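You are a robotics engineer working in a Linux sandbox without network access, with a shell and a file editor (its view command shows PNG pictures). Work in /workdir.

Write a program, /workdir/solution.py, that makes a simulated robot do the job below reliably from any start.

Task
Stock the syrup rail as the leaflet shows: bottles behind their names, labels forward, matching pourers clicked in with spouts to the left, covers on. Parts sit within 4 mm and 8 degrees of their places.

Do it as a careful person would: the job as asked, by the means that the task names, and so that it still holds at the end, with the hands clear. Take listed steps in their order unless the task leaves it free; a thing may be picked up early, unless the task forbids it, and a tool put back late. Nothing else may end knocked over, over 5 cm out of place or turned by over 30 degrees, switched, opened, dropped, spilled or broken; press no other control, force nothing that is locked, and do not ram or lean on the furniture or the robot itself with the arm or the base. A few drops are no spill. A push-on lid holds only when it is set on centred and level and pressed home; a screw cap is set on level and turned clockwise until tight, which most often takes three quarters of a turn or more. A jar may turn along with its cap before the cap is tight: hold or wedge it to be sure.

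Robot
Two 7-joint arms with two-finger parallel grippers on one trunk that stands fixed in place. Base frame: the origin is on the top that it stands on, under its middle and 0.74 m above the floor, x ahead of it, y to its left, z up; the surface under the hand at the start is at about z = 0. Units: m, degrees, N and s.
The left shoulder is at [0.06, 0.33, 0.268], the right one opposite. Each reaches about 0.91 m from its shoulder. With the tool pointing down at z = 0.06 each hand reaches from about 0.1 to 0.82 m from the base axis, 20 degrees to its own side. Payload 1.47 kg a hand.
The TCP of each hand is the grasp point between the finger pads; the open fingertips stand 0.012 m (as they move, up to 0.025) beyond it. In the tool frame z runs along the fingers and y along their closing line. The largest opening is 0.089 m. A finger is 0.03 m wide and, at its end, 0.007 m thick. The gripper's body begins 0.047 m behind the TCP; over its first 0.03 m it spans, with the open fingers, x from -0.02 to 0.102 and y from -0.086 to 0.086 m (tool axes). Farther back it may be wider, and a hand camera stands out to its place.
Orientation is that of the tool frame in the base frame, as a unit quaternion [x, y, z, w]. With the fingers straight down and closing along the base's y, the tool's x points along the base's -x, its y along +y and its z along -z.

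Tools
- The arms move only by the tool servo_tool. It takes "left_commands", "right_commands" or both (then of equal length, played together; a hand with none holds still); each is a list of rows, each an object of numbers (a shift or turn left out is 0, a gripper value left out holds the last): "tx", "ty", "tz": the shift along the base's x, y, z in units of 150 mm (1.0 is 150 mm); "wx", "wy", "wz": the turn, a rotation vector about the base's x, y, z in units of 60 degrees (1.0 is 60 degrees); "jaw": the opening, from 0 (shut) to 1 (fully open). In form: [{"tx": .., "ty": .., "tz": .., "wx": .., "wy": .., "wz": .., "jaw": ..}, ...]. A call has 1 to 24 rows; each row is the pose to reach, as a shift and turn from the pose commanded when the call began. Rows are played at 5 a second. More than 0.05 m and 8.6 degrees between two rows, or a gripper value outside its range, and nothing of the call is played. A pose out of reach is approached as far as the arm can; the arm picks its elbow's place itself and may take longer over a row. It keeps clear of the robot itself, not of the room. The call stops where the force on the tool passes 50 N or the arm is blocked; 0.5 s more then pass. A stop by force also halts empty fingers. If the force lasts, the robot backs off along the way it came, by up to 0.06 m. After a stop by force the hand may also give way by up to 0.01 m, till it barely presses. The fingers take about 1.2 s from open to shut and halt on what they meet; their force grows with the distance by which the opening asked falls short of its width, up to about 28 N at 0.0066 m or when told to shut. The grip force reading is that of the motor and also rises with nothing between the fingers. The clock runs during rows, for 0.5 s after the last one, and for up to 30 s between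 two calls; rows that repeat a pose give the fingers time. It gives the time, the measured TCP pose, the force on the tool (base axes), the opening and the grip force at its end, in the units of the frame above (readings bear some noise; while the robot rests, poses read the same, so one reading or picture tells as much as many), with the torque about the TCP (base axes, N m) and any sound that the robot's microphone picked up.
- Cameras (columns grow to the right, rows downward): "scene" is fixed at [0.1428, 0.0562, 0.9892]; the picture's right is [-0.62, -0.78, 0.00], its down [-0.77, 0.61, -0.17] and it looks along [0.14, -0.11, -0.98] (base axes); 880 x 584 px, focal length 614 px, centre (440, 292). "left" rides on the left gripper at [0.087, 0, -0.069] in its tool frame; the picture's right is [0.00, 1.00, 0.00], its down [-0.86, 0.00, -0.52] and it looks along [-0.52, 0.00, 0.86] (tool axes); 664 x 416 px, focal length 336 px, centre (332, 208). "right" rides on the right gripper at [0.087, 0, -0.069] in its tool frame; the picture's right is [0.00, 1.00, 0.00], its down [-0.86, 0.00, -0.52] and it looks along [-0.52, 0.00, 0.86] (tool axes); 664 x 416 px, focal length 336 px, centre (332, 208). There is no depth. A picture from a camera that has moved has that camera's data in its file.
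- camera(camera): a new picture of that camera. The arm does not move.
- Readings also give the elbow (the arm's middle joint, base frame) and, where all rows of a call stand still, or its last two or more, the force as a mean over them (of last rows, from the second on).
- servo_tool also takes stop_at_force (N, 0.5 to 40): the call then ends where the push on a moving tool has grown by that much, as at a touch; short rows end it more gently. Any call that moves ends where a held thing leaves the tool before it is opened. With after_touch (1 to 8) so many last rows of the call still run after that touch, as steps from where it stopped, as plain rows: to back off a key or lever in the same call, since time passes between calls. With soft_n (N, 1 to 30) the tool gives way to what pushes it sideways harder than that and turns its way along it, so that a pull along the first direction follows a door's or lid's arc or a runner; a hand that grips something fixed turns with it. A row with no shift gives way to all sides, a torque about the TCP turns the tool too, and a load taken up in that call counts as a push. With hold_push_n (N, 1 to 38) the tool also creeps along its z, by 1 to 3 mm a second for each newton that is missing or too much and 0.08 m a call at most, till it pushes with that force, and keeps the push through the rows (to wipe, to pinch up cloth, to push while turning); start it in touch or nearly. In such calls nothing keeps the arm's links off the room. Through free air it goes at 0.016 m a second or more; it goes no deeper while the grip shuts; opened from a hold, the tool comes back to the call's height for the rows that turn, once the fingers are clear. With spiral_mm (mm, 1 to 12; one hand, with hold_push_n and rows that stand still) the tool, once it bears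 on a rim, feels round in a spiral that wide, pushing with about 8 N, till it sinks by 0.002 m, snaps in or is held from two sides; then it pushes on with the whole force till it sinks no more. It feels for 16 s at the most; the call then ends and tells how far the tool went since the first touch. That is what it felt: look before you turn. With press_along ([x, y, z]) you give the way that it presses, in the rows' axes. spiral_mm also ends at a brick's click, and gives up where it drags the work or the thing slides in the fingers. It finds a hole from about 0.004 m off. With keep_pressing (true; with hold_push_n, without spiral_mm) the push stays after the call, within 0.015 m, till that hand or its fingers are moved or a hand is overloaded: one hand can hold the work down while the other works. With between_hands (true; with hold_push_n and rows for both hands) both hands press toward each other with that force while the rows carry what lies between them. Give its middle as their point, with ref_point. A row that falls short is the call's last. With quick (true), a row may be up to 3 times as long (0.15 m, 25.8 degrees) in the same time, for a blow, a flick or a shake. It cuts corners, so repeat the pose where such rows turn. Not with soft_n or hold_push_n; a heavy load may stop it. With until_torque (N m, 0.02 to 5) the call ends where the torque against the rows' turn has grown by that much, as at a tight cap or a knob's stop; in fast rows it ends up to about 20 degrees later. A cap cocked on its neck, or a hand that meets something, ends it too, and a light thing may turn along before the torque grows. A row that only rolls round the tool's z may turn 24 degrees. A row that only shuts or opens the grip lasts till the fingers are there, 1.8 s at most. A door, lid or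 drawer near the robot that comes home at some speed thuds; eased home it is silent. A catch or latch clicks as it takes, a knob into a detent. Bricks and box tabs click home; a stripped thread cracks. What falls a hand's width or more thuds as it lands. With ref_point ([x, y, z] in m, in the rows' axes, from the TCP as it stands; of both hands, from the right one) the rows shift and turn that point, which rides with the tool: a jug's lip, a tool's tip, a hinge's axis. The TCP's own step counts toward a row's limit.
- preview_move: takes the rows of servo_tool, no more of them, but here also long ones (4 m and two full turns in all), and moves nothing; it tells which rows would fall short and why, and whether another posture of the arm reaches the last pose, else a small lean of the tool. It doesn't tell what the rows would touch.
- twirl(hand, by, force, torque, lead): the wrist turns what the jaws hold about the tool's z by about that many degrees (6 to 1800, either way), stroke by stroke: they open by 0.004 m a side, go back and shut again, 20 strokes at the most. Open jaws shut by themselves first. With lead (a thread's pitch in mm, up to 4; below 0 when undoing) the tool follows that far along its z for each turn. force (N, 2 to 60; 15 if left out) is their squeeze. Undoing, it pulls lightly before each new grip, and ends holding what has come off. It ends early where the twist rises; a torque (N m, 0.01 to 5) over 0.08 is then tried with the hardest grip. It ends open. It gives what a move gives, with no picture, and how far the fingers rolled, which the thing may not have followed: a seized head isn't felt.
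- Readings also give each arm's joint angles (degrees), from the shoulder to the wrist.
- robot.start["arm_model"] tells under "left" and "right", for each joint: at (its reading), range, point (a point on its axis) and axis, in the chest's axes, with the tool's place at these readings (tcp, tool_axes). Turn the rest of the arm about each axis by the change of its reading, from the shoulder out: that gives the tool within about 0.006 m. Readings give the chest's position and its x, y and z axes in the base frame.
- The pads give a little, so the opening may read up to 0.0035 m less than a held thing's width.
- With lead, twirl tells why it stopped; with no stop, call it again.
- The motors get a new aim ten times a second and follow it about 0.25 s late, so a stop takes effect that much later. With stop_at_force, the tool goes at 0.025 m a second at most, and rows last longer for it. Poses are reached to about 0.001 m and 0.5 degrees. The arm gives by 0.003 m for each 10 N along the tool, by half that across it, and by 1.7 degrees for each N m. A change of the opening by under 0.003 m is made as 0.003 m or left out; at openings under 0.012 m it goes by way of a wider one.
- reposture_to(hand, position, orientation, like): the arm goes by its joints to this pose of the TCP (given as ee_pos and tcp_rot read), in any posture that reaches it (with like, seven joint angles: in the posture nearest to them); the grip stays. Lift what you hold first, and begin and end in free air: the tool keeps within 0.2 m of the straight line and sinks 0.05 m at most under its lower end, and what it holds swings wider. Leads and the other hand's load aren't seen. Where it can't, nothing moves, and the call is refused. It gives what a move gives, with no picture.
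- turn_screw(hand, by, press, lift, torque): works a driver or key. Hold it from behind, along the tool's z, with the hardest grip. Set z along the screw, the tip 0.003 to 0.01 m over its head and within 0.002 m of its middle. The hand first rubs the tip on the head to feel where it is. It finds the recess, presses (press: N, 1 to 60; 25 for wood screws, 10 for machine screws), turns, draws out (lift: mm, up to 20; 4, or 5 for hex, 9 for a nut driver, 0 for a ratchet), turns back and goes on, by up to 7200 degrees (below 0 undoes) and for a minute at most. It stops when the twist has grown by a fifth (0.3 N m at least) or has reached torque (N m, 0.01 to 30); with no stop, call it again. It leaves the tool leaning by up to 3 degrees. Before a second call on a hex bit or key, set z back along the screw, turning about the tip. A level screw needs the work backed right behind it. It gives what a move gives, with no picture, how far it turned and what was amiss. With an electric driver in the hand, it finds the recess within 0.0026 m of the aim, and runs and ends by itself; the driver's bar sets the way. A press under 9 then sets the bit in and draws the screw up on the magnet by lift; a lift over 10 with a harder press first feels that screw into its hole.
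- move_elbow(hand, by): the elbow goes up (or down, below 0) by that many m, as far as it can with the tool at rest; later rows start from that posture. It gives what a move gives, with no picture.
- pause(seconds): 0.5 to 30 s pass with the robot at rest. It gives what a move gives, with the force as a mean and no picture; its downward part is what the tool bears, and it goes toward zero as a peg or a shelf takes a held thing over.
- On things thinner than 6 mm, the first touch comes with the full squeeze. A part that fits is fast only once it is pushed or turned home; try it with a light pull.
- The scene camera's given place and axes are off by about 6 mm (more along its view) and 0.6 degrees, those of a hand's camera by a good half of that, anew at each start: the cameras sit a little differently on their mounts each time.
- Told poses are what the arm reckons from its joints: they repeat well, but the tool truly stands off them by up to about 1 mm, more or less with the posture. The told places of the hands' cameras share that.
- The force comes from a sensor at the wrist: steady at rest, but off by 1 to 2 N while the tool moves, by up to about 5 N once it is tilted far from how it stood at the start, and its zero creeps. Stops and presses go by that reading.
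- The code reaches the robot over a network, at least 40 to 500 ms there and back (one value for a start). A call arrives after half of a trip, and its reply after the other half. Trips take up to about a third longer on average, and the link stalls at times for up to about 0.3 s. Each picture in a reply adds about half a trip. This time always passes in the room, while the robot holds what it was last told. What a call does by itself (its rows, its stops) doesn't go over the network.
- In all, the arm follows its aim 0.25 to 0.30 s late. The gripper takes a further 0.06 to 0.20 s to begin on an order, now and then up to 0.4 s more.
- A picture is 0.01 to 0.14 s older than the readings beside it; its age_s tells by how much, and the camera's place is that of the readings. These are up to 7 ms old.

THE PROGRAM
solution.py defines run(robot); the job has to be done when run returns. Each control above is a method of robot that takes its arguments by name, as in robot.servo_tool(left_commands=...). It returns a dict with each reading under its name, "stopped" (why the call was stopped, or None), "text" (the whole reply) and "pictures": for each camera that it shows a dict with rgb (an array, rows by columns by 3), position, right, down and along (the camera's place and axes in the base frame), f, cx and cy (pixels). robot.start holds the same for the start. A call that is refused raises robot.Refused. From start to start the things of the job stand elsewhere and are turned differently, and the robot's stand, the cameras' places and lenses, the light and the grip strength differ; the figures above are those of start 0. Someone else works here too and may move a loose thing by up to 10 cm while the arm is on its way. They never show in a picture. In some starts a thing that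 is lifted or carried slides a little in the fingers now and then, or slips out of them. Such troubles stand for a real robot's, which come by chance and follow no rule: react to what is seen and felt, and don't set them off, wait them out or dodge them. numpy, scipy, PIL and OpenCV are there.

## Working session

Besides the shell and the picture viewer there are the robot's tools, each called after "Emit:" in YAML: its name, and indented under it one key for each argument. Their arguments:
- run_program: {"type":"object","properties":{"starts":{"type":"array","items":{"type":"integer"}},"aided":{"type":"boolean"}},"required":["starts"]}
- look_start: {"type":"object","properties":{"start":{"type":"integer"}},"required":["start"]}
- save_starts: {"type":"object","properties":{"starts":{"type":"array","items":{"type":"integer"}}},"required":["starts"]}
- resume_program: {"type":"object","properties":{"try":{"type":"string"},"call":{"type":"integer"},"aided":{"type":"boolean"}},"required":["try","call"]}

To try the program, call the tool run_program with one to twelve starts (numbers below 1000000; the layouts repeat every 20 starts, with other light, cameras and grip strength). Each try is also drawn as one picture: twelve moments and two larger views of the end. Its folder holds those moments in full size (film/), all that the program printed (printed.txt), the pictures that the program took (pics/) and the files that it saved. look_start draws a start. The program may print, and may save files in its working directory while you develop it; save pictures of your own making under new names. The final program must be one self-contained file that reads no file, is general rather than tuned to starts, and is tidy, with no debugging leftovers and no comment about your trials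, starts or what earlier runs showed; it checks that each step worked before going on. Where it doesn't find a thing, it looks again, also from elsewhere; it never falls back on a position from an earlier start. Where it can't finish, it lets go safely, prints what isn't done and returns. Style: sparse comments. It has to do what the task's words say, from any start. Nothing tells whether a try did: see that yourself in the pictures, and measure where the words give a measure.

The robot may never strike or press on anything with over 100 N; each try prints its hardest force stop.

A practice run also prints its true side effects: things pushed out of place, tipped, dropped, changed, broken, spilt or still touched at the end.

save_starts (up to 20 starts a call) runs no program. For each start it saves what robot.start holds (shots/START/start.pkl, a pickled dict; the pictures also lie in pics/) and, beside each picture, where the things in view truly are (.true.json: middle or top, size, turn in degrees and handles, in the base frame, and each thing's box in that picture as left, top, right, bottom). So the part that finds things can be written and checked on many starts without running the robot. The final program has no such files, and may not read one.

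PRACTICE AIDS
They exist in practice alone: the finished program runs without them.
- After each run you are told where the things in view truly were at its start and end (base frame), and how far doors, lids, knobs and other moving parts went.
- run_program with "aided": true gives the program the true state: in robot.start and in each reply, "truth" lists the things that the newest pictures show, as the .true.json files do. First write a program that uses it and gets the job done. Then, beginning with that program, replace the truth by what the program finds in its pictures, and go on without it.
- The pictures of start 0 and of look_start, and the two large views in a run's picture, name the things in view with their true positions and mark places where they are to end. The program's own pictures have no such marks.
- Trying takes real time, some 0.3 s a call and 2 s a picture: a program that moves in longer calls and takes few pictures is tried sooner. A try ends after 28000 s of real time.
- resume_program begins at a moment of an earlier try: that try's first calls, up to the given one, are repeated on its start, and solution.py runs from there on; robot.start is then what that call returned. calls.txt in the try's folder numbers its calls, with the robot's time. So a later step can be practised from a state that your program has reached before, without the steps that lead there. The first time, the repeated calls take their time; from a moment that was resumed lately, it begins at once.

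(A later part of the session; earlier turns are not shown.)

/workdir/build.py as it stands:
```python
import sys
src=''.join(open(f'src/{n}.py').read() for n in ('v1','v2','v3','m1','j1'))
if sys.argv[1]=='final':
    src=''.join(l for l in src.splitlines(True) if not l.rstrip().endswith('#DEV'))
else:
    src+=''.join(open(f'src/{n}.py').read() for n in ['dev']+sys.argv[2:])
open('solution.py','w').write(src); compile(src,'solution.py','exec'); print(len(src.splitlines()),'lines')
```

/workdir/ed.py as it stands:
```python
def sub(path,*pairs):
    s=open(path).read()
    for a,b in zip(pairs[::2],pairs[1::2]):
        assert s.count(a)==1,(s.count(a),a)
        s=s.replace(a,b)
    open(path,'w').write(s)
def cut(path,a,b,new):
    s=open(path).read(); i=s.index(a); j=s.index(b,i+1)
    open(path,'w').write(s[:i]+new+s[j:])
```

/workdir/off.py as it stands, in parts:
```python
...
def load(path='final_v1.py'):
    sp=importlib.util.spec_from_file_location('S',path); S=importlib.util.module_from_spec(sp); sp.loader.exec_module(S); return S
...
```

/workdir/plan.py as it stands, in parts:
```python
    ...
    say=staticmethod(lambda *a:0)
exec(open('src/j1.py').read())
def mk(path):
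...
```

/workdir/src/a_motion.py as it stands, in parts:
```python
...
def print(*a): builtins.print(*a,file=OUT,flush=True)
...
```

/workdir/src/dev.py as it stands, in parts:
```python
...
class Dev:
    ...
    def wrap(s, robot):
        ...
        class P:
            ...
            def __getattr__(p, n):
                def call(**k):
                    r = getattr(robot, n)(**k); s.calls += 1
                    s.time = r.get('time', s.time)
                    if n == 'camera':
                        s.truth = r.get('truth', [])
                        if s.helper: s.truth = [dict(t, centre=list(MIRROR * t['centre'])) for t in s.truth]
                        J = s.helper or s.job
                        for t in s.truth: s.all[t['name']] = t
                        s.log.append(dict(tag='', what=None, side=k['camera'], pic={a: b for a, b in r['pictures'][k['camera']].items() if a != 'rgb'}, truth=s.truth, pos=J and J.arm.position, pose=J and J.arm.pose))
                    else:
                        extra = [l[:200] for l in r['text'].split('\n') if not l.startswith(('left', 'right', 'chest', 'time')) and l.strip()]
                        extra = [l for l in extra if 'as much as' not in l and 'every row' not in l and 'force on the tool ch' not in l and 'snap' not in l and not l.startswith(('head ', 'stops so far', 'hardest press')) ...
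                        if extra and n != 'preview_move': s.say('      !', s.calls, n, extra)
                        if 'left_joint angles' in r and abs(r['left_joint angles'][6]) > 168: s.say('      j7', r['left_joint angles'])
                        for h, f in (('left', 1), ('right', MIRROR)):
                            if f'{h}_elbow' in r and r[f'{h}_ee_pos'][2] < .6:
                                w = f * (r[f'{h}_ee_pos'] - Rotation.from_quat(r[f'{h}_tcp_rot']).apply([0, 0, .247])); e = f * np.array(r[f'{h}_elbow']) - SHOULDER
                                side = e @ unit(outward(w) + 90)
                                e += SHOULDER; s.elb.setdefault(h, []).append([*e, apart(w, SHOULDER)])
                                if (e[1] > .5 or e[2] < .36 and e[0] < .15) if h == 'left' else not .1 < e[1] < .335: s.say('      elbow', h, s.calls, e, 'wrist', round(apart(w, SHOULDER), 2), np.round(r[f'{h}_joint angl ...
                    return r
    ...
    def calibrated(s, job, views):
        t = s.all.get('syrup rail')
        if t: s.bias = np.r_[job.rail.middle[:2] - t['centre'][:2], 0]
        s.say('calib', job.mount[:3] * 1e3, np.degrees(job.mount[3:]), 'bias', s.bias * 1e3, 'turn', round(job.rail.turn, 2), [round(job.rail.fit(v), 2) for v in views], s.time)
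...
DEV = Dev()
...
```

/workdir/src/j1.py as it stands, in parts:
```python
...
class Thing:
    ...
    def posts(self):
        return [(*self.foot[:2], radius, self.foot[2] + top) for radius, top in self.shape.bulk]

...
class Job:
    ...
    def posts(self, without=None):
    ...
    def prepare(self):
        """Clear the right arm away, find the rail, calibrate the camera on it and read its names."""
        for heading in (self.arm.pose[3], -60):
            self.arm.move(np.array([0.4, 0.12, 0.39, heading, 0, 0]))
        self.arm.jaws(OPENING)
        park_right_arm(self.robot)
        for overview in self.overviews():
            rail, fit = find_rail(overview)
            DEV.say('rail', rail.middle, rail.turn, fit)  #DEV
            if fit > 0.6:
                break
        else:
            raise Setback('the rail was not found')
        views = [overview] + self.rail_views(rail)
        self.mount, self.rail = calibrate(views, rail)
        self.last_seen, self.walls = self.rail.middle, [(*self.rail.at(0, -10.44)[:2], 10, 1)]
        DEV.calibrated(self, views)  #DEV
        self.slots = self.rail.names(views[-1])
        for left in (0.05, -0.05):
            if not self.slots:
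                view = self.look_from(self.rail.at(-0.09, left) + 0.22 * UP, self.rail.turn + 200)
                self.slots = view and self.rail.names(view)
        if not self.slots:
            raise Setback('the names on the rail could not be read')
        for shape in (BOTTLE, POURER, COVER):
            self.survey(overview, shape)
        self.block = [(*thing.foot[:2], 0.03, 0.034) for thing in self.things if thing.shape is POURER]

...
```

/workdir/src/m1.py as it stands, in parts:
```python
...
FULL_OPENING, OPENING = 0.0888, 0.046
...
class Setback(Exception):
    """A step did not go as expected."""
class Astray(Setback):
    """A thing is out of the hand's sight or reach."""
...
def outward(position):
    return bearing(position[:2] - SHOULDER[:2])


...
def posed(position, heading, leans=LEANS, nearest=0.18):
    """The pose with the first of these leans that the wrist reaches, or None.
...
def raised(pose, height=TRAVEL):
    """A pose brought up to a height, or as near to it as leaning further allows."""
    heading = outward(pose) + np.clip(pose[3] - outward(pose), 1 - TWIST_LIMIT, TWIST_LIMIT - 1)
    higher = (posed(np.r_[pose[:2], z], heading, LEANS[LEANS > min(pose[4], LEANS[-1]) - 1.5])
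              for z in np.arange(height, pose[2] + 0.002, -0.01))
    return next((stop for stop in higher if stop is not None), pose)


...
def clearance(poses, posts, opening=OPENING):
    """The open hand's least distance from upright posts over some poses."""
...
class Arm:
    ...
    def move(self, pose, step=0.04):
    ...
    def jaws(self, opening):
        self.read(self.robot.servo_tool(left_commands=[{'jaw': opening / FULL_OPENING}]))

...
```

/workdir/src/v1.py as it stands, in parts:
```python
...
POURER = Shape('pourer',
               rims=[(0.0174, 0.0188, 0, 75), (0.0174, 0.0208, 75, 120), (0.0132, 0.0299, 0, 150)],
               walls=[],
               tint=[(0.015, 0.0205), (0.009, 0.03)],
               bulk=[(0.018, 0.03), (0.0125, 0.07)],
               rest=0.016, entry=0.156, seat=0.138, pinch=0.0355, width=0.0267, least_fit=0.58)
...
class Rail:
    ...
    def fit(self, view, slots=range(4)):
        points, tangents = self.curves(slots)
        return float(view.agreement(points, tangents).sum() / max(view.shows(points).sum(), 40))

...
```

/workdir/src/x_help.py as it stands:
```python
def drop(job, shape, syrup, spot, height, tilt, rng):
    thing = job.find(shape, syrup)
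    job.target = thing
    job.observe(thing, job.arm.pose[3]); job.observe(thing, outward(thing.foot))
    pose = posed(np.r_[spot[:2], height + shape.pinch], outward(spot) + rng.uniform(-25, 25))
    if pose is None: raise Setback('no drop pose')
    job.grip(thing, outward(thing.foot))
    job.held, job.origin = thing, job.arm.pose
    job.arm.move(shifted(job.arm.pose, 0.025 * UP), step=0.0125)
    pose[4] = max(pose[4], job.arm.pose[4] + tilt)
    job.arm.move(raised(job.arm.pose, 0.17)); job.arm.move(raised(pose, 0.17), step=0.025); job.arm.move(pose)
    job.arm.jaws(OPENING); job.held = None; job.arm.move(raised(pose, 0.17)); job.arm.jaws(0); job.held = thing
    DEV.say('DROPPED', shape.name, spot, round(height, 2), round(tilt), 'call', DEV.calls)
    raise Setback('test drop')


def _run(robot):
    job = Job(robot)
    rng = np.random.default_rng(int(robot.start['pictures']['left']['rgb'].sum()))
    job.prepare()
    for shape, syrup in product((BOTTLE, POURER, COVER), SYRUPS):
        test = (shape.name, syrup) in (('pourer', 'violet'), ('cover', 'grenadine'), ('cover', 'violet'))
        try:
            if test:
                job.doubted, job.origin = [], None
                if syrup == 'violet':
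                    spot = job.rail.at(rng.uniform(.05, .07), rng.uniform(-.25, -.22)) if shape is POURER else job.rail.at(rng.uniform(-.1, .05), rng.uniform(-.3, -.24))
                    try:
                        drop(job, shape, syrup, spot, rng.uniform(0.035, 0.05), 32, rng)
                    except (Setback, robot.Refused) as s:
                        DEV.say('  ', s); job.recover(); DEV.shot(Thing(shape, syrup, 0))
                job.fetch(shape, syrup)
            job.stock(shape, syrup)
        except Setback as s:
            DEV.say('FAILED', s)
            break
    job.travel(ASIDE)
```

Emit:
run_program:
  starts: [2000,2001,2002,2004,2007,2013]
  aided: true

```text
start 2000: the program ran to its end; ended at 1529 s after 890 calls; force stops 2, the hardest at 72 N; side effects: none; picture: runs/052_start2000/film.png
truly, at the start (base frame, m): small honey bottle middle [0.253, -0.097, 0.08], turned -50.0 degrees; dust cover middle [0.31, -0.315, 0.039], turned -90.0 degrees; small grenadine bottle middle [0.261, -0.18, 0.08], turned -115.0 degrees; dust cover middle [0.322, -0.251, 0.039], turned -90.0 degrees; small mint bottle middle [0.261, 0.07, 0.08], turned -75.0 degrees; dust cover middle [0.369, -0.332, 0.039], turned -142.0 degrees; small violet bottle middle [0.251, -0.013, 0.08], turned -140.0 degrees; dust cover middle [0.392, -0.251, 0.039], turned -90.0 degrees; yellow pourer middle [0.374, 0.18, 0.051], turned -20.0 degrees; red pourer middle [0.316, 0.18, 0.051], turned 110.0 degrees; green pourer middle [0.432, 0.18, 0.051], turned -150.0 degrees; purple pourer middle [0.258, 0.18, 0.051], turned 40.0 degrees; pourer block middle [0.345, 0.18, 0.023], turned -90.0 degrees; syrup rail middle [0.4, -0.055, 0.037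], turned -90.0 degrees; black prep board middle [0.355, -0.055, 0.006], turned -90.0 degrees; syrup leaflet middle [0.625, -0.055, 0.133], turned -90.0 degrees
truly, at the end (base frame, m): small honey bottle middle [0.393, -0.097, 0.088], turned -73.0 degrees; dust cover middle [0.31, -0.315, 0.039], turned -90.0 degrees; small grenadine bottle middle [0.412, -0.163, 0.088], turned -77.0 degrees; dust cover middle [0.322, -0.251, 0.039], turned -90.0 degrees; small mint bottle middle [0.429, -0.231, 0.088], turned -40.0 degrees; dust cover middle [0.36, -0.274, 0.039], turned -143.0 degrees; small violet bottle middle [0.448, -0.298, 0.088], turned -42.0 degrees; dust cover middle [0.415, -0.378, 0.017], turned 179.0 degrees; yellow pourer middle [0.393, -0.097, 0.173], turned -75.0 degrees; red pourer middle [0.412, -0.163, 0.173], turned -77.0 degrees; green pourer middle [0.429, -0.231, 0.173], turned -41.0 degrees; purple pourer middle [0.262, 0.177, 0.051], turned 21.0 degrees; pourer block middle [0.349, 0.179, 0.023], turned -90.0 degrees

start 2001: the program crashed; ended at 1086 s after 694 calls; force stops 1, the hardest at 70 N; side effects: syrup violet is still touched; picture: runs/052_start2001/film.png
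truly, at the start (base frame, m): small honey bottle middle [0.253, -0.097, 0.08], turned -50.0 degrees; dust cover middle [0.303, -0.321, 0.039], turned -123.0 degrees; small grenadine bottle middle [0.261, -0.18, 0.08], turned -115.0 degrees; dust cover middle [0.322, -0.251, 0.039], turned -90.0 degrees; small mint bottle middle [0.261, 0.07, 0.08], turned -75.0 degrees; dust cover middle [0.38, -0.315, 0.039], turned -90.0 degrees; small violet bottle middle [0.251, -0.013, 0.08], turned -140.0 degrees; dust cover middle [0.392, -0.251, 0.039], turned -90.0 degrees; yellow pourer middle [0.374, 0.18, 0.051], turned -20.0 degrees; red pourer middle [0.316, 0.18, 0.051], turned 110.0 degrees; green pourer middle [0.432, 0.18, 0.051], turned -150.0 degrees; purple pourer middle [0.258, 0.18, 0.051], turned 40.0 degrees; pourer block middle [0.345, 0.18, 0.023], turned -90.0 degrees; syrup rail middle [0.4, -0.055, 0.037], turned -90.0 degrees; black prep board middle [0.355, -0.055, 0.006], turned -90.0 degrees; syrup leaflet middle [0.625, -0.055, 0.133], turned -90.0 degrees
truly, at the end (base frame, m): small honey bottle middle [0.429, -0.069, 0.088], turned -82.0 degrees; dust cover middle [0.255, -0.335, 0.029], turned -73.0 degrees; small grenadine bottle middle [0.428, -0.139, 0.088], turned -85.0 degrees; dust cover middle [0.322, -0.251, 0.039], turned -90.0 degrees; small mint bottle middle [0.427, -0.208, 0.088], turned -127.0 degrees; dust cover middle [0.396, -0.38, 0.016], turned 4.0 degrees; small violet bottle middle [0.521, -0.266, 0.353], turned -135.0 degrees; dust cover middle [0.424, -0.341, 0.039], turned -122.0 degrees; yellow pourer middle [0.429, -0.069, 0.173], turned -79.0 degrees; red pourer middle [0.428, -0.139, 0.173], turned -87.0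 degrees; green pourer middle [0.427, -0.208, 0.173], turned -126.0 degrees; purple pourer middle [0.259, 0.179, 0.051], turned 40.0 degrees; pourer block middle [0.345, 0.18, 0.023], turned -90.0 degrees; syrup rail middle [0.428, -0.174, 0.037], turned -91.0 degrees; syrup leaflet middle [0.625, -0.055, 0.133], turned -90.0 degrees
Traceback (most recent call last):
  File "solution.py", line 1650, in run
    _run(DEV.wrap(robot))
    ~~~~^^^^^^^^^^^^^^^^^
  File "solution.py", line 1689, in _run
    job.fetch(shape, syrup)
    ~~~~~~~~~^^^^^^^^^^^^^^
  File "solution.py", line 1465, in fetch
    park_right_arm(self.robot)
    ~~~~~~~~~~~~~~^^^^^^^^^^^^
  File "solution.py", line 801, in park_right_arm
    arm.swing(position + SHOULDER[2] * UP, axes, joints)
    ~~~~~~~~~^^^^^^^^^^^^^^^^^^^^^^^^^^^^^^^^^^^^^^^^^^^
  File "solution.py", line 746, in swing
    self.read(self.robot.reposture_to(hand='left', position=position.tolist(),
              ~~~~~~~~~~~~~~~~~~~~~~~^^^^^^^^^^^^^^^^^^^^^^^^^^^^^^^^^^^^^^^^^
  File "solution.py", line 683, in reposture_to
    return self.readings(self.robot.reposture_to(hand='right', position=(MIRROR * position).tolist(),
                         ~~~~~~~~~~~~~~~~~~~~~~~^^^^^^^^^^^^^^^^^^^^^^^^^^^^^^^^^^^^^^^^^^^^^^^^^^^^^
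  File "solution.py", line 1568, in call
    r = getattr(robot, n)(**k); s.calls += 1
Refused: it found no way there; nothing moved

start 2002: the program ran to its end; ended at 1716 s after 1038 calls; force stops 1, the hardest at 50 N; side effects: none; picture: runs/052_start2002/film.png
truly, at the start (base frame, m): small honey bottle middle [0.217, -0.158, 0.08], turned -123.0 degrees; dust cover middle [0.259, -0.381, 0.039], turned -52.0 degrees; small grenadine bottle middle [0.224, -0.234, 0.08], turned -99.0 degrees; dust cover middle [0.272, -0.301, 0.039], turned -90.0 degrees; small mint bottle middle [0.231, 0.023, 0.08], turned 43.0 degrees; dust cover middle [0.322, -0.382, 0.039], turned -57.0 degrees; small violet bottle middle [0.201, -0.063, 0.08], turned -140.0 degrees; dust cover middle [0.342, -0.301, 0.039], turned -90.0 degrees; yellow pourer middle [0.324, 0.13, 0.051], turned -20.0 degrees; red pourer middle [0.266, 0.13, 0.051], turned 110.0 degrees; green pourer middle [0.382, 0.13, 0.051], turned -150.0 degrees; purple pourer middle [0.208, 0.13, 0.051], turned 40.0 degrees; pourer block middle [0.295, 0.13, 0.023], turned -90.0 degrees; syrup rail middle [0.35, -0.105, 0.037], turned -90.0 degrees; syrup leaflet middle [0.575, -0.105, 0.133], turned -90.0 degrees; black prep board middle [0.305, -0.105, 0.006], turned -90.0 degrees
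truly, at the end (base frame, m): small honey bottle middle [0.377, -0.122, 0.088], turned -108.0 degrees; dust cover middle [0.267, -0.372, 0.039], turned -46.0 degrees; small grenadine bottle middle [0.377, -0.191, 0.088], turned -99.0 degrees; dust cover middle [0.309, -0.269, 0.029], turned -65.0 degrees; small mint bottle middle [0.379, -0.26, 0.088], turned -96.0 degrees; dust cover middle [0.325, -0.335, 0.029], turned -1.0 degrees; small violet bottle middle [0.302, -0.486, 0.025], turned 69.0 degrees; dust cover middle [0.357, -0.39, 0.039], turned -104.0 degrees; yellow pourer middle [0.377, -0.122, 0.173], turned -107.0 degrees; red pourer middle [0.377, -0.191, 0.173], turned -100.0 degrees; green pourer middle [0.379, -0.26, 0.173], turned -93.0 degrees; purple pourer middle [0.214, -0.064, 0.047], turned -33.0 degrees; pourer block middle [0.295, 0.131, 0.023], turned -90.0 degrees

start 2004: the program ran to its end; ended at 1206 s after 816 calls; force stops 0; side effects: none; picture: runs/052_start2004/film.png
truly, at the start (base frame, m): small honey bottle middle [0.253, -0.147, 0.08], turned -50.0 degrees; dust cover middle [0.31, -0.365, 0.039], turned -90.0 degrees; small grenadine bottle middle [0.261, -0.23, 0.08], turned -115.0 degrees; dust cover middle [0.322, -0.301, 0.039], turned -90.0 degrees; small mint bottle middle [0.261, 0.02, 0.08], turned -75.0 degrees; dust cover middle [0.38, -0.365, 0.039], turned -90.0 degrees; small violet bottle middle [0.251, -0.063, 0.08], turned -140.0 degrees; dust cover middle [0.392, -0.301, 0.039], turned -90.0 degrees; yellow pourer middle [0.374, 0.13, 0.051], turned -20.0 degrees; red pourer middle [0.316, 0.13, 0.051], turned 110.0 degrees; green pourer middle [0.432, 0.13, 0.051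], turned -150.0 degrees; purple pourer middle [0.258, 0.13, 0.051], turned 40.0 degrees; pourer block middle [0.345, 0.13, 0.023], turned -90.0 degrees; syrup rail middle [0.4, -0.105, 0.037], turned -90.0 degrees; black prep board middle [0.355, -0.105, 0.006], turned -90.0 degrees; syrup leaflet middle [0.625, -0.105, 0.133], turned -90.0 degrees
truly, at the end (base frame, m): small honey bottle middle [0.391, -0.042, 0.088], turned -88.0 degrees; dust cover middle [0.31, -0.365, 0.039], turned -90.0 degrees; small grenadine bottle middle [0.397, -0.112, 0.088], turned -83.0 degrees; dust cover middle [0.322, -0.301, 0.039], turned -90.0 degrees; small mint bottle middle [0.405, -0.18, 0.088], turned -73.0 degrees; dust cover middle [0.38, -0.365, 0.039], turned -90.0 degrees; small violet bottle middle [0.412, -0.25, 0.088], turned -117.0 degrees; dust cover middle [0.396, -0.311, 0.039], turned -100.0 degrees; yellow pourer middle [0.391, -0.042, 0.173], turned -88.0 degrees; red pourer middle [0.397, -0.112, 0.173], turned -81.0 degrees; green pourer middle [0.405, -0.18, 0.173], turned -71.0 degrees; purple pourer middle [0.26, 0.136, 0.051], turned 51.0 degrees; pourer block middle [0.346, 0.133, 0.023], turned -92.0 degrees

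start 2007: the program ran to its end; ended at 1579 s after 953 calls; force stops 1, the hardest at 50 N; side effects: none; picture: runs/052_start2007/film.png
truly, at the start (base frame, m): small honey bottle middle [0.203, -0.147, 0.08], turned -50.0 degrees; dust cover middle [0.269, -0.376, 0.039], turned -31.0 degrees; small grenadine bottle middle [0.211, -0.23, 0.08], turned -115.0 degrees; dust cover middle [0.272, -0.301, 0.039], turned -90.0 degrees; small mint bottle middle [0.211, 0.02, 0.08], turned -75.0 degrees; dust cover middle [0.33, -0.365, 0.039], turned -90.0 degrees; small violet bottle middle [0.201, -0.063, 0.08], turned -140.0 degrees; dust cover middle [0.342, -0.301, 0.039], turned -90.0 degrees; yellow pourer middle [0.324, 0.13, 0.051], turned -20.0 degrees; red pourer middle [0.266, 0.13, 0.051], turned 110.0 degrees; green pourer middle [0.382, 0.13, 0.051], turned -150.0 degrees; purple pourer middle [0.208, 0.13, 0.051], turned 40.0 degrees; syrup leaflet middle [0.575, -0.105, 0.133], turned -90.0 degrees; syrup rail middle [0.35, -0.105, 0.037], turned -90.0 degrees; pourer block middle [0.295, 0.13, 0.023], turned -90.0 degrees; black prep board middle [0.305, -0.105, 0.006], turned -90.0 degrees
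truly, at the end (base frame, m): small honey bottle middle [0.403, -0.043, 0.088], turned -99.0 degrees; dust cover middle [0.269, -0.376, 0.039], turned -31.0 degrees; small grenadine bottle middle [0.388, -0.113, 0.088], turned -113.0 degrees; dust cover middle [0.272, -0.301, 0.039], turned -90.0 degrees; small mint bottle middle [0.376, -0.182, 0.088], turned -90.0 degrees; dust cover middle [0.33, -0.365, 0.039], turned -90.0 degrees; small violet bottle middle [0.362, -0.249, 0.088], turned -130.0 degrees; dust cover middle [0.342, -0.307, 0.039], turned -90.0 degrees; yellow pourer middle [0.403, -0.043, 0.173], turned -98.0 degrees; red pourer middle [0.388, -0.113, 0.173], turned -113.0 degrees; green pourer middle [0.376, -0.182, 0.173], turned -88.0 degrees; purple pourer middle [0.209, 0.133, 0.051], turned 12.0 degrees; pourer block middle [0.295, 0.131, 0.023], turned -91.0 degrees

start 2013: the program ran to its end; ended at 1227 s after 851 calls; force stops 1, the hardest at 61 N; side effects: none; picture: runs/052_start2013/film.png
truly, at the start (base frame, m): small honey bottle middle [0.203, -0.147, 0.08], turned -50.0 degrees; dust cover middle [0.26, -0.365, 0.039], turned -90.0 degrees; small grenadine bottle middle [0.211, -0.23, 0.08], turned -115.0 degrees; dust cover middle [0.272, -0.301, 0.039], turned -90.0 degrees; small mint bottle middle [0.211, 0.02, 0.08], turned -75.0 degrees; dust cover middle [0.33, -0.365, 0.039], turned -90.0 degrees; small violet bottle middle [0.201, -0.063, 0.08], turned -140.0 degrees; dust cover middle [0.342, -0.301, 0.039], turned -90.0 degrees; yellow pourer middle [0.324, 0.13, 0.051], turned -20.0 degrees; red pourer middle [0.266, 0.13, 0.051], turned 110.0 degrees; green pourer middle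 [0.382, 0.13, 0.051], turned -150.0 degrees; purple pourer middle [0.208, 0.13, 0.051], turned 40.0 degrees; syrup leaflet middle [0.575, -0.105, 0.133], turned -90.0 degrees; syrup rail middle [0.35, -0.105, 0.037], turned -90.0 degrees; green t-shirt middle [0.858, 0.007, 0.044], its own corners (two of the hem, then the upper outer ends) [[0.952, 0.015, 0.004], [0.848, -0.012, 0.002], [0.939, 0.136, 0.012], [0.927, -0.052, 0.001]], the middle of its top edge [0.748, 0.039, 0.004], 12% lying open; pourer block middle [0.295, 0.13, 0.023], turned -90.0 degrees
truly, at the end (base frame, m): small honey bottle middle [0.295, -0.088, 0.088], turned -62.0 degrees; dust cover middle [0.26, -0.365, 0.039], turned -90.0 degrees; small grenadine bottle middle [0.316, -0.157, 0.088], turned -85.0 degrees; dust cover middle [0.272, -0.301, 0.039], turned -90.0 degrees; small mint bottle middle [0.334, -0.222, 0.088], turned -60.0 degrees; dust cover middle [0.329, -0.369, 0.039], turned -95.0 degrees; small violet bottle middle [0.356, -0.291, 0.088], turned -58.0 degrees; dust cover middle [0.357, -0.35, 0.039], turned -92.0 degrees; yellow pourer middle [0.295, -0.088, 0.173], turned -64.0 degrees; red pourer middle [0.316, -0.157, 0.173], turned -83.0 degrees; green pourer middle [0.334, -0.222, 0.173], turned -58.0 degrees; purple pourer middle [0.208, 0.138, 0.051], turned 31.0 degrees; pourer block middle [0.295, 0.134, 0.023], turned -93.0 degrees
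```

```bash
cd /workdir; for d in runs/052_*; do echo "#### $d"; grep -E "HELPER|LEFT AGAIN|calib|DROPPED|lie #|views|  right|SETBACK|FAILED|elbow|ELBOW|! |Trace|Error|no drop|FINAL rail" $d/log.txt | cut -c1-135; done | head -190
```

```text
#### runs/052_start2000
calib [-2.689 -3.205  2.823] [-0.211 -0.334  0.231] bias [-0.341 -0.438  0.   ] turn -0.23 [0.96, 0.97, 0.95, 0.98] 36.2
      elbow left 253 [0.094 0.517 0.497] wrist 0.3 [-93.  44. 123. 156. -43.  60. -75.]
      elbow left 260 [0.088 0.522 0.493] wrist 0.3 [-94.  46. 126. 155. -40.  64. -75.]
      elbow left 261 [0.116 0.51  0.499] wrist 0.3 [-85.  45. 128. 156. -39.  62. -77.]
      elbow left 414 [-0.006  0.507  0.498] wrist 0.25 [-117.   49.  156.  161.  -20.   67.   17.]
      elbow left 419 [0.042 0.542 0.477] wrist 0.25 [-101.   54.  153.  144.  -22.   88.   44.]
      elbow left 420 [0.061 0.551 0.468] wrist 0.25 [-96.  56. 150. 144. -24.  90.  30.]
      elbow left 421 [0.071 0.515 0.501] wrist 0.25 [-100.   44.  128.  168.  -44.   52.   32.]
      elbow left 422 [0.128 0.551 0.456] wrist 0.25 [-85.  54. 110. 167. -62.  59.  44.]
      elbow left 423 [0.128 0.551 0.455] wrist 0.25 [-85.  54. 110. 167. -62.  59.  44.]
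      elbow left 424 [0.116 0.563 0.445] wrist 0.25 [-83.  62. 147. 138. -29.  98.  38.]
== HELPER 703.0 call 428
calib [2.666 2.12  5.716] [ 0.596 -0.253  0.618] bias [ -26.106 -135.644    0.   ] turn -4.69 [0.19, 0.17, 0.13, 0.16] 722.4
SETBACK the arm fell short width 0.0473 [  0.449   0.346   0.112 -48.414  -0.032  -0.768]
    lie #92 c463 fit 0.29 [0.47  0.331 0.019] az 159 tilt 116 true 0 err [225.366 650.93  -38.772]
    lie #94 c471 fit 0.24 [0.447 0.322 0.032] az -107 tilt 60 true 0 err [211.031 625.313 -11.394]
SETBACK the arm fell short width 0.0696 [  0.451   0.263   0.129 -59.748   1.066   0.216]
SETBACK the arm fell short width 0.0487 [ 0.445  0.3    0.118 71.197  0.077 -2.451]
SETBACK the arm fell short width 0.0484 [ 0.446  0.3    0.117 70.627  0.3   -1.757]
SETBACK the arm fell short width 0.0481 [ 0.446  0.299  0.116 70.785  0.204 -1.692]
SETBACK the arm fell short width 0.0516 [  0.41    0.283   0.126 -57.745   0.592   0.588]
      ! 529 servo_tool ['stopped in row 8 (right hand): the force on the tool passed its limit at 72 N (the readings are from after the
SETBACK stopped in row 8 (right hand): the force on the tool passed its limit at 72 N (the readings are from after the stop); the comma
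      ! 539 servo_tool ['stopped in row 8 (right hand): the force on the tool passed its limit at 67 N (the readings are from after the
SETBACK stopped in row 8 (right hand): the force on the tool passed its limit at 67 N (the readings are from after the stop); the comma
== LEFT AGAIN 899.2 call 544
SETBACK the arm fell short width 0.0267 [   0.399   -0.162    0.224 -111.603    0.224    0.125]
SETBACK the arm fell short width 0.0267 [   0.399   -0.161    0.223 -111.349    0.134    0.602]
SETBACK the arm fell short width 0.0267 [   0.4     -0.162    0.224 -107.566   -0.142    0.388]
SETBACK the arm fell short width 0.0264 [   0.401   -0.163    0.224 -107.499    0.111    0.345]
SETBACK the arm fell short width 0.0267 [   0.4     -0.162    0.224 -104.542    0.079    0.663]
SETBACK the arm fell short width 0.0267 [   0.4     -0.162    0.223 -104.29     0.161    0.02 ]
SETBACK the arm fell short width 0.0264 [   0.4     -0.163    0.228 -102.343    0.324    0.769]
SETBACK the arm fell short width 0.0264 [   0.4     -0.162    0.229 -101.446    0.113    0.5  ]
FAILED the arm fell short
ELBOW left [-0.151  0.119  0.416  0.248] [0.266 0.563 0.565 0.611]
ELBOW right [-0.036  0.171  0.511  0.33 ] [0.106 0.312 0.564 0.477]
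FINAL rail [0.421, -0.198, 0.037] -74.0 time 1527.6 calls 890
#### runs/052_start2001
      elbow right 1 [0.004 0.353 0.56 ] wrist 0.37 [  20.  -22.   -2.  120.   -1.   82. -161.]
      elbow right 2 [0.004 0.353 0.56 ] wrist 0.37 [  20.  -22.   -2.  120.   -1.   82. -161.]
      elbow right 3 [0.004 0.353 0.56 ] wrist 0.37 [  20.  -22.   -2.  120.   -1.   82. -161.]
      elbow right 4 [0.004 0.353 0.56 ] wrist 0.37 [  20.  -22.   -2.  120.   -1.   82. -161.]
calib [-0.261  4.798 -1.109] [ 0.059 -0.141  0.329] bias [-0.687 -0.049  0.   ] turn 0.09 [0.97, 0.97, 0.97, 0.98] 30.1
      elbow left 223 [0.089 0.514 0.5  ] wrist 0.3 [-94.  44. 124. 157. -42.  59. -76.]
      elbow left 230 [0.085 0.522 0.494] wrist 0.3 [-95.  46. 127. 155. -40.  63. -76.]
      elbow left 231 [0.11  0.509 0.501] wrist 0.29 [-87.  44. 130. 156. -38.  62. -78.]
      elbow left 378 [0.02  0.508 0.504] wrist 0.25 [-112.   46.  147.  165.  -27.   59.  -23.]
      elbow left 389 [-0.004  0.508  0.498] wrist 0.25 [-116.   48.  156.  160.  -20.   67.   18.]
      elbow left 394 [0.035 0.538 0.479] wrist 0.25 [-103.   54.  154.  144.  -21.   87.   18.]
      elbow left 395 [0.029 0.534 0.482] wrist 0.25 [-105.   53.  155.  144.  -20.   87.   24.]
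      elbow left 399 [0.034 0.534 0.484] wrist 0.25 [-103.   53.  156.  140.  -19.   90.   24.]
== HELPER 527.8 call 403
calib [-34.276 -52.99  -42.731] [-9.552  4.093 -4.42 ] bias [  -9.545 -111.928    0.   ] turn 3.59 [0.06, 0.01, -0.04, 0.08] 543.1
    lie #83 c428 fit 0.28 [0.421 0.343 0.052] az 117 tilt 116 true 0 err [165.29  645.475  -5.537]
SETBACK the arm fell short width 0.0544 [ 0.427  0.217  0.128 58.049 -0.143 -3.329]
    views 0 [0.395 0.297 0.023]
SETBACK the arm fell short width 0.0477 [  0.48    0.238   0.117 -62.409   0.656  -1.747]
SETBACK the arm fell short width 0.0577 [  0.438   0.29    0.116 -56.475   0.709   2.071]
SETBACK the arm fell short width 0.0644 [  0.335   0.357   0.136 -44.728   2.612   2.685]
      elbow right 480 [-0.012  0.084  0.419] wrist 0.27 [-63. -63.  67. 162.  48.  61.  52.]
      elbow right 483 [-0.052  0.094  0.41 ] wrist 0.29 [-53. -63.  78. 162.  39.  55.  72.]
    lie #100 c486 fit 0.23 [0.318 0.399 0.029] az -90 tilt 60 true 0 err [ 68.392 677.002 -14.78 ]
    lie #102 c494 fit 0.25 [0.321 0.36  0.026] az -172 tilt 98 true 0 err [ 56.433 649.374 -26.624]
    lie #105 c507 fit 0.24 [ 0.173 -0.179  0.023] az -68 tilt 46.44715446941568 true 0 err [-72.647 102.187 -17.619]
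    lie #107 c516 fit 0.24 [0.318 0.18  0.046] az 41 tilt 98 true 0 err [ 80.046 480.195  -7.256]
    lie #109 c527 fit 0.24 [ 0.334 -0.038  0.026] az 141 tilt 60 true 0 err [ 73.954 261.547 -17.269]
    lie #111 c537 fit 0.27 [0.333 0.201 0.041] az 85 tilt 60 true 0 err [ 84.913 505.208  -2.164]
    lie #113 c548 fit 0.29 [ 0.335 -0.009  0.02 ] az 96 tilt 126.03375912007141 true 0 err [ 84.581 294.188 -40.311]
    views 0 [0.533 0.179 0.023]
    views 0 [ 0.266 -0.209  0.036]
    lie #118 c566 fit 0.24 [0.221 0.106 0.039] az 102 tilt 98 true 0 err [-31.366 411.273 -13.873]
SETBACK the pourer was not found width 0.0625 [  0.38   0.24   0.39 -90.     0.     0.  ]
      elbow right 578 [-0.012  0.093  0.432] wrist 0.27 [-62. -60.  66. 162.  46.  59.  54.]
      elbow right 581 [-0.047  0.096  0.417] wrist 0.29 [-54. -62.  77. 161.  38.  55.  73.]
      elbow right 583 [-0.05   0.097  0.416] wrist 0.29 [-56. -67.  46. 140.  16.  83.  64.]
    lie #124 c584 fit 0.22 [0.31  0.421 0.029] az 72 tilt 60 true 0 err [ 64.477 724.119 -14.656]
    lie #126 c592 fit 0.22 [0.339 0.363 0.035] az -75 tilt 60 true 0 err [ 92.964 641.097  -8.364]
      ! 595 servo_tool ['stopped in row 11 (right hand): the force on the tool passed its limit at 70 N (the readings are from after th
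      elbow right 595 [0.024 0.065 0.399] wrist 0.32 [-72. -68.  63. 146.  29.  81.  85.]
SETBACK stopped in row 11 (right hand): the force on the tool passed its limit at 70 N (the readings are from after the stop); the comm
      elbow right 597 [0.023 0.065 0.398] wrist 0.32 [-72. -68.  63. 146.  29.  81.  85.]
      elbow right 598 [0.04  0.078 0.426] wrist 0.32 [-76. -64.  51. 132.  19.  94.  81.]
    lie #131 c611 fit 0.33 [0.291 0.395 0.04 ] az 161 tilt 98 true 0 err [ 27.31  690.644 -12.609]
    lie #133 c619 fit 0.26 [0.322 0.356 0.031] az 155 tilt 98 true 0 err [ 59.276 653.331 -21.8  ]
    views 0 [0.101 0.443 0.023]
    lie #135 c627 fit 0.32 [0.21  0.37  0.027] az -57 tilt 60 true 0 err [-32.796 649.789 -16.785]
    lie #138 c639 fit 0.26 [0.283 0.062 0.041] az 91 tilt 98 true 0 err [ 33.398 367.59  -12.426]
    lie #140 c648 fit 0.29 [ 0.276 -0.089  0.018] az 125 tilt 116 true 0 err [ 18.495 212.643 -39.096]
    lie #142 c656 fit 0.27 [ 0.197 -0.013  0.032] az 97 tilt 116 true 0 err [-53.986 291.202 -25.301]
    views 0 [0.537 0.184 0.023]
    views 0 [ 0.266 -0.21   0.036]
      elbow right 668 [-0.169  0.352  0.457] wrist 0.26 [ 15. -58.  44. 158.  38.  74. -67.]
    lie #147 c674 fit 0.27 [0.173 0.212 0.037] az -6 tilt 60 true 0 err [-63.62  501.511  -6.782]
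      elbow right 679 [-0.176  0.341  0.449] wrist 0.27 [ 11. -60.  40. 147.  34.  87. -62.]
    lie #149 c682 fit 0.29 [0.173 0.232 0.045] az -31 tilt 60 true 0 err [-65.364 516.077   1.221]
SETBACK the pourer was not found width 0.0629 [  0.38   0.24   0.39 -90.     0.     0.  ]
== LEFT AGAIN 1081.0 call 689
Traceback (most recent call last):
#### runs/052_start2002
calib [0.121 1.682 1.094] [-0.151  0.294 -0.325] bias [0.942 1.107 0.   ] turn 0.52 [0.98, 0.98, 0.99, 0.98] 34.2
      elbow left 236 [0.121 0.508 0.499] wrist 0.29 [-84.  45. 126. 158. -41.  59. -68.]
      elbow left 243 [0.119 0.516 0.492] wrist 0.29 [-84.  47. 129. 157. -39.  63. -68.]
      elbow left 385 [0.071 0.513 0.502] wrist 0.25 [-96.  46. 147. 165. -27.  59. -23.]
      elbow left 396 [0.047 0.519 0.497] wrist 0.25 [-100.   49.  156.  161.  -20.   67.   18.]
      elbow left 401 [0.074 0.531 0.487] wrist 0.25 [-92.  52. 157. 144. -18.  86.   6.]
      elbow left 402 [0.056 0.526 0.492] wrist 0.25 [-96.  50. 160. 144. -16.  85.  19.]
      elbow left 406 [0.062 0.526 0.492] wrist 0.25 [-95.  51. 160. 140. -15.  88.  19.]
== HELPER 612.3 call 410
calib [  7.062 -12.091  -9.794] [-2.534 -0.974 -0.376] bias [ -16.205 -127.082    0.   ] turn -0.76 [0.11, 0.06, 0.06, 0.06] 629.8
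    lie #86 c435 fit 0.28 [0.349 0.375 0.025] az 180 tilt 116 true 0 err [141.411 632.421 -32.476]
SETBACK the arm fell short width 0.0536 [ 0.381  0.266  0.122 63.088  0.233 -0.278]
    lie #92 c456 fit 0.27 [0.352 0.365 0.031] az 144 tilt 116 true 0 err [147.62  629.618 -26.548]
SETBACK the arm fell short width 0.0499 [  0.387   0.307   0.121 -55.44    0.167   1.9  ]
    lie #98 c477 fit 0.26 [0.344 0.37  0.023] az -43 tilt 60 true 0 err [159.549 617.727 -20.43 ]
SETBACK the arm fell short width 0.0547 [ 0.373  0.264  0.122 62.674  0.255 -0.021]
    lie #104 c498 fit 0.24 [0.343 0.369 0.024] az -86 tilt 72.51465611472074 true 0 err [150.064 611.624 -22.197]
SETBACK the arm fell short width 0.0488 [  0.382   0.323   0.116 -51.697   0.122   1.587]
    lie #110 c519 fit 0.25 [0.352 0.37  0.044] az -63 tilt 60 true 0 err [164.068 615.511   0.097]
SETBACK the arm fell short width 0.0531 [ 0.369  0.263  0.121 62.677  0.247 -1.358]
    lie #116 c540 fit 0.26 [0.344 0.363 0.031] az -75 tilt 60 true 0 err [153.747 607.523 -12.501]
SETBACK the arm fell short width 0.0547 [  0.366   0.283   0.125 -63.368  15.087   3.384]
    lie #122 c561 fit 0.25 [0.353 0.37  0.046] az -66 tilt 60 true 0 err [164.331 615.122   2.483]
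SETBACK the arm fell short width 0.0559 [  0.362   0.289   0.127 -62.189  15.73    3.33 ]
    lie #128 c582 fit 0.24 [0.341 0.365 0.025] az -25 tilt 60 true 0 err [158.949 616.654 -18.19 ]
    views 0 [0.365 0.308 0.023]
      elbow right 587 [0.055 0.082 0.433] wrist 0.27 [-81. -64.  39. 133.  35. 102.  87.]
SETBACK the arm fell short width 0.046 [  0.433   0.292   0.121 -55.433   0.239  -1.687]
== LEFT AGAIN 927.9 call 596
SETBACK the pourer does not sit in its place width 0.0465 [   0.339   -0.226    0.248 -124.481    0.       0.   ]
      ! 652 servo_tool ['stopped in row 7 (left hand): the force on the tool passed its limit at 50 N (the readings are from after the 
SETBACK stopped in row 7 (left hand): the force on the tool passed its limit at 50 N (the readings are from after the stop); the comman
SETBACK the arm fell short width 0.0492 [  0.379  -0.345   0.114 -90.688  15.113   0.255]
SETBACK the arm fell short width 0.0492 [   0.334   -0.222    0.306 -107.496   -0.308    0.937]
    lie #158 c705 fit 0.26 [ 0.44  -0.05   0.039] az 71 tilt 116 true 116 err [246.528 255.407  11.057]
    lie #161 c718 fit 0.28 [ 0.114 -0.074  0.023] az -175 tilt 116 true 116 err [-97.326 217.577  -4.87 ]
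    lie #163 c729 fit 0.25 [ 0.023 -0.121  0.015] az 136 tilt 116 true 116 err [-184.665  181.015  -12.429]
    lie #165 c738 fit 0.28 [ 0.185 -0.303  0.018] az 117 tilt 116 true 60 err [ -7.668  59.257 -23.777]
    lie #167 c749 fit 0.26 [ 0.09  -0.137  0.031] az -3 tilt 60 true 60 err [-84.453 212.405   3.084]
    lie #169 c760 fit 0.25 [ 0.278 -0.153  0.035] az -93 tilt 98 true 60 err [ 90.567 182.382  -2.219]
    views 1 [ 0.343 -0.489  0.023]
    views 1 [ 0.3   -0.423  0.023]
      ! 779 servo_tool ['heard: thud', 'stopped in row 9 (left hand): the held thing left the tool; the commanded pose is now the measu
    views 1 [ 0.2   -0.5    0.023]
    views 0 [ 0.323 -0.544  0.023]
    views 1 [ 0.289 -0.459  0.023]
    views 1 [ 0.322 -0.502  0.023]
    lie #179 c812 fit 0.69 [ 0.175 -0.346  0.028] az -20 tilt 60 true 60 err [ 0.237 -1.018  0.59 ]
  right [  0.182  -0.345   0.034  10.147 -15.      0.   ] [  0.212  -0.066   0.034 -49.481 -15.      0.   ] 0.063 3 3
    lie #182 c840 fit 0.54 [ 0.207 -0.061  0.028] az -77 tilt 60 true 61 err [-0.563 -0.857  0.854]
  right [  0.208  -0.064   0.034 -76.591 -25.      0.   ] [  0.21   -0.062   0.037 -79.481  35.      0.   ] 0.052 1 3
SETBACK the place for the pourer is not where it was expected width 0.0269 [   0.344   -0.21     0.216 -145.673    0.       0.   ]
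SETBACK the place for the pourer is not where it was expected width 0.0269 [   0.345   -0.21     0.216 -146.015    0.       0.   ]
SETBACK the place for the pourer is not where it was expected width 0.0269 [   0.345   -0.209    0.216 -146.282    0.       0.   ]
SETBACK the place for the pourer is not where it was expected width 0.0265 [   0.345   -0.21     0.216 -146.204    0.       0.   ]
      ! 1031 servo_tool ['heard: thud', 'stopped in row 12 (left hand): the held thing left the tool; the commanded pose is now the mea
FAILED the place for the pourer is not where it was expected
ELBOW left [-0.101  0.071  0.378  0.248] [0.32  0.531 0.565 0.69 ]
ELBOW right [-0.085  0.082  0.433  0.256] [0.101 0.329 0.562 0.464]
FINAL rail [0.378, -0.226, 0.037] -89.0 time 1714.8 calls 1038
#### runs/052_start2004
calib [-0.7    3.153 -4.492] [ 0.109  0.251 -0.197] bias [-0.552 -0.008  0.   ] turn 0.06 [0.97, 0.97, 1.01, 0.97] 31.8
      elbow left 388 [0.081 0.519 0.497] wrist 0.28 [-92.  48. 150. 140. -22.  84.   9.]
      elbow left 389 [0.07  0.512 0.503] wrist 0.28 [-95.  46. 152. 140. -20.  83.  22.]
      elbow left 393 [0.072 0.511 0.504] wrist 0.28 [-94.  46. 153. 136. -20.  87.  22.]
== HELPER 549.7 call 397
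calib [-3.702 -2.271  1.128] [ 0.41   0.226 -0.614] bias [ -5.179 -45.041   0.   ] turn -4.9 [0.09, 0.18, 0.4, 0.08] 566.1
SETBACK the arm fell short width 0.0475 [ 0.424  0.269  0.125 36.    -0.033 -0.471]
    lie #87 c439 fit 0.26 [0.404 0.267 0.039] az -164 tilt 116 true 0 err [137.395 437.173 -18.377]
      elbow right 448 [0.131 0.335 0.557] wrist 0.45 [-47.  14. 112. 116.  -2.  60. -51.]
    lie #90 c453 fit 0.85 [ 0.26  -0.13   0.031] az 0 tilt 0 true 0 err [ 6.268 44.164 -4.854]
SETBACK the hand has no room or reach for what has fallen width 0.0465 [  0.45    0.2     0.38  -19.81    0.073   0.246]
    lie #95 c470 fit 0.24 [0.394 0.238 0.057] az -95 tilt 98 true 0 err [138.537 397.147   3.445]
      elbow right 475 [0.073 0.078 0.426] wrist 0.29 [-85. -65.  42. 130.  39. 104.  85.]
    lie #99 c487 fit 0.85 [ 0.26  -0.13   0.032] az 0 tilt 0 true 0 err [ 6.398 44.177 -4.461]
SETBACK the hand has no room or reach for what has fallen width 0.0465 [  0.45    0.201   0.38  -20.149  -0.093  -0.133]
== LEFT AGAIN 699.2 call 491
SETBACK the place for the pourer is not where it was expected width 0.0264 [   0.4     -0.211    0.216 -120.337    0.       0.   ]
SETBACK the place for the pourer is not where it was expected width 0.0264 [   0.4     -0.211    0.216 -120.612    0.       0.   ]
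SETBACK the place for the pourer is not where it was expected width 0.0264 [   0.4     -0.211    0.216 -120.783    0.       0.   ]
SETBACK the place for the pourer is not where it was expected width 0.0264 [   0.4     -0.211    0.216 -120.221    0.       0.   ]
SETBACK the place for the pourer is not where it was expected width 0.0264 [   0.4     -0.211    0.216 -119.425    0.       0.   ]
SETBACK the place for the pourer is not where it was expected width 0.0264 [   0.4     -0.211    0.216 -120.787    0.       0.   ]
SETBACK the place for the pourer is not where it was expected width 0.0264 [   0.4     -0.211    0.216 -121.02     0.       0.   ]
SETBACK the place for the pourer is not where it was expected width 0.0264 [   0.4     -0.211    0.216 -120.415    0.       0.   ]
FAILED the place for the pourer is not where it was expected
ELBOW left [-0.146  0.081  0.41   0.278] [0.263 0.519 0.565 0.645]
ELBOW right [-0.143  0.078  0.417  0.263] [0.205 0.335 0.562 0.469]
FINAL rail [0.401, -0.146, 0.037] -84.0 time 1205.8 calls 816
```

```bash
cd /workdir && python3 - <<'E'
import pickle,numpy as np
for r in ('052_start2000','052_start2004'):
    L=pickle.load(open(f'runs/{r}/log.pkl','rb'))['log']; last=None
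    for i,e in enumerate(L):
        t=[t['centre'] for t in e['truth'] if t['name']=='syrup rail']
        if t and (last is None or abs(abs(t[0][1])-abs(last[1]))>.005): print(r,i+1,e['side'],e['tag'],t[0],np.round(e['pose'],2)); last=t[0]
E
grep -n -B8 -A3 "HELPER" runs/052_start2004/log.txt | cut -c1-170 | grep -v elbow
```

```text
052_start2000 1 left  [0.4, -0.055, 0.037] [ 0.38 -0.06  0.39  0.    0.    0.  ]
052_start2000 83 right  [np.float64(0.42), np.float64(0.197), np.float64(0.037)] [  0.42   0.12   0.39 -20.     0.     0.  ]
052_start2004 1 left  [0.4, -0.105, 0.037] [ 0.38 -0.06  0.39  0.    0.    0.  ]
052_start2004 76 scene  [0.401, -0.146, 0.037] [  0.3    0.05   0.39 -49.9    0.1    0.05]
177-    around   #75 c380 h-45 l0 fit 0.87 [257.996 129.94   16.29 ] err [ 0.5 -0.1  0.3] tilt 0
178-   the arm fell short
179-    route [0.258 0.13 ] 0.24
180-    route [0.258 0.13 ] 0.24
184-    SHOT 395 [([0.259, 0.129, 0.051], 49.0, 0)]
185:== HELPER 549.7 call 397
186-calib [-3.702 -2.271  1.128] [ 0.41   0.226 -0.614] bias [ -5.179 -45.041   0.   ] turn -4.9 [0.09, 0.18, 0.4, 0.08] 566.1
187-  survey ['violet 0.79 e443']
188-SETBACK the arm fell short width 0.0475 [ 0.424  0.269  0.125 36.    -0.033 -0.471]
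```

```bash
cd /workdir && cat > e.py <<'E'
from ed import *
sub('src/x_help.py',"    job.arm.move(raised(job.arm.pose, 0.17)); job.arm.move(raised(pose, 0.17), step=0.025); job.arm.move(pose)\n    job.arm.jaws(OPENING); job.held = None; job.arm.move(raised(pose, 0.17)); job.arm.jaws(0); job.held = thing\n",
"""    job.arm.move(raised(job.arm.pose, 0.29)); job.arm.move(raised(pose, 0.29), step=0.025); job.arm.move(pose, step=0.025)
    job.arm.jaws(OPENING); job.held = None; job.arm.move(raised(pose, 0.29)); job.arm.jaws(0); job.held = thing
""",
"""    pose = posed(np.r_[spot[:2], height + shape.pinch], outward(spot) + rng.uniform(-25, 25))
    if pose is None: raise Setback('no drop pose')
""","""    for _ in range(300):
        at = spot(); pose = posed(np.r_[at[:2], height + shape.pinch], outward(at) + rng.uniform(-40, 40), [tilt])
        if pose is not None and raised(pose, .29)[2] > .285 and clearance(np.linspace(pose, raised(pose, .29), 8), job.posts(thing)) > .022: break
    else: raise Setback('no drop pose')
""",
"    pose[4] = max(pose[4], job.arm.pose[4] + tilt)\n","",
"shape.name, spot, round","shape.name, at, round",
"spot = job.rail.at(rng.uniform(.05, .07), rng.uniform(-.25, -.22)) if shape is POURER else job.rail.at(rng.uniform(-.1, .05), rng.uniform(-.3, -.24))",
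"spot = lambda: job.rail.at(rng.uniform(-.18, .06), rng.uniform(-.33, -.24))",
"rng.uniform(0.035, 0.05), 32, rng","rng.uniform(0.035, 0.05), 40, rng")
sub('src/j1.py',"""        DEV.calibrated(self, views)  #DEV

    def crowded""","""        DEV.calibrated(self, views)  #DEV
        if len(views) < 3 or min(self.rail.fit(view, self.empty) for view in views) < 0.3:
            raise Astray('the rail is not where it was expected')

    def crowded""")
sub('src/dev.py',"if (e[1] > .5 or e[2] < .36 and e[0] < .15) if h == 'left' else not .1 < e[1] < .335:","if (e[1] > .5 and e[2] < .42) if h == 'left' else s.helper and not .08 < e[1] < .345:")
E
python3 e.py; python3 build.py dev x_help
```

```text
1697 lines
```

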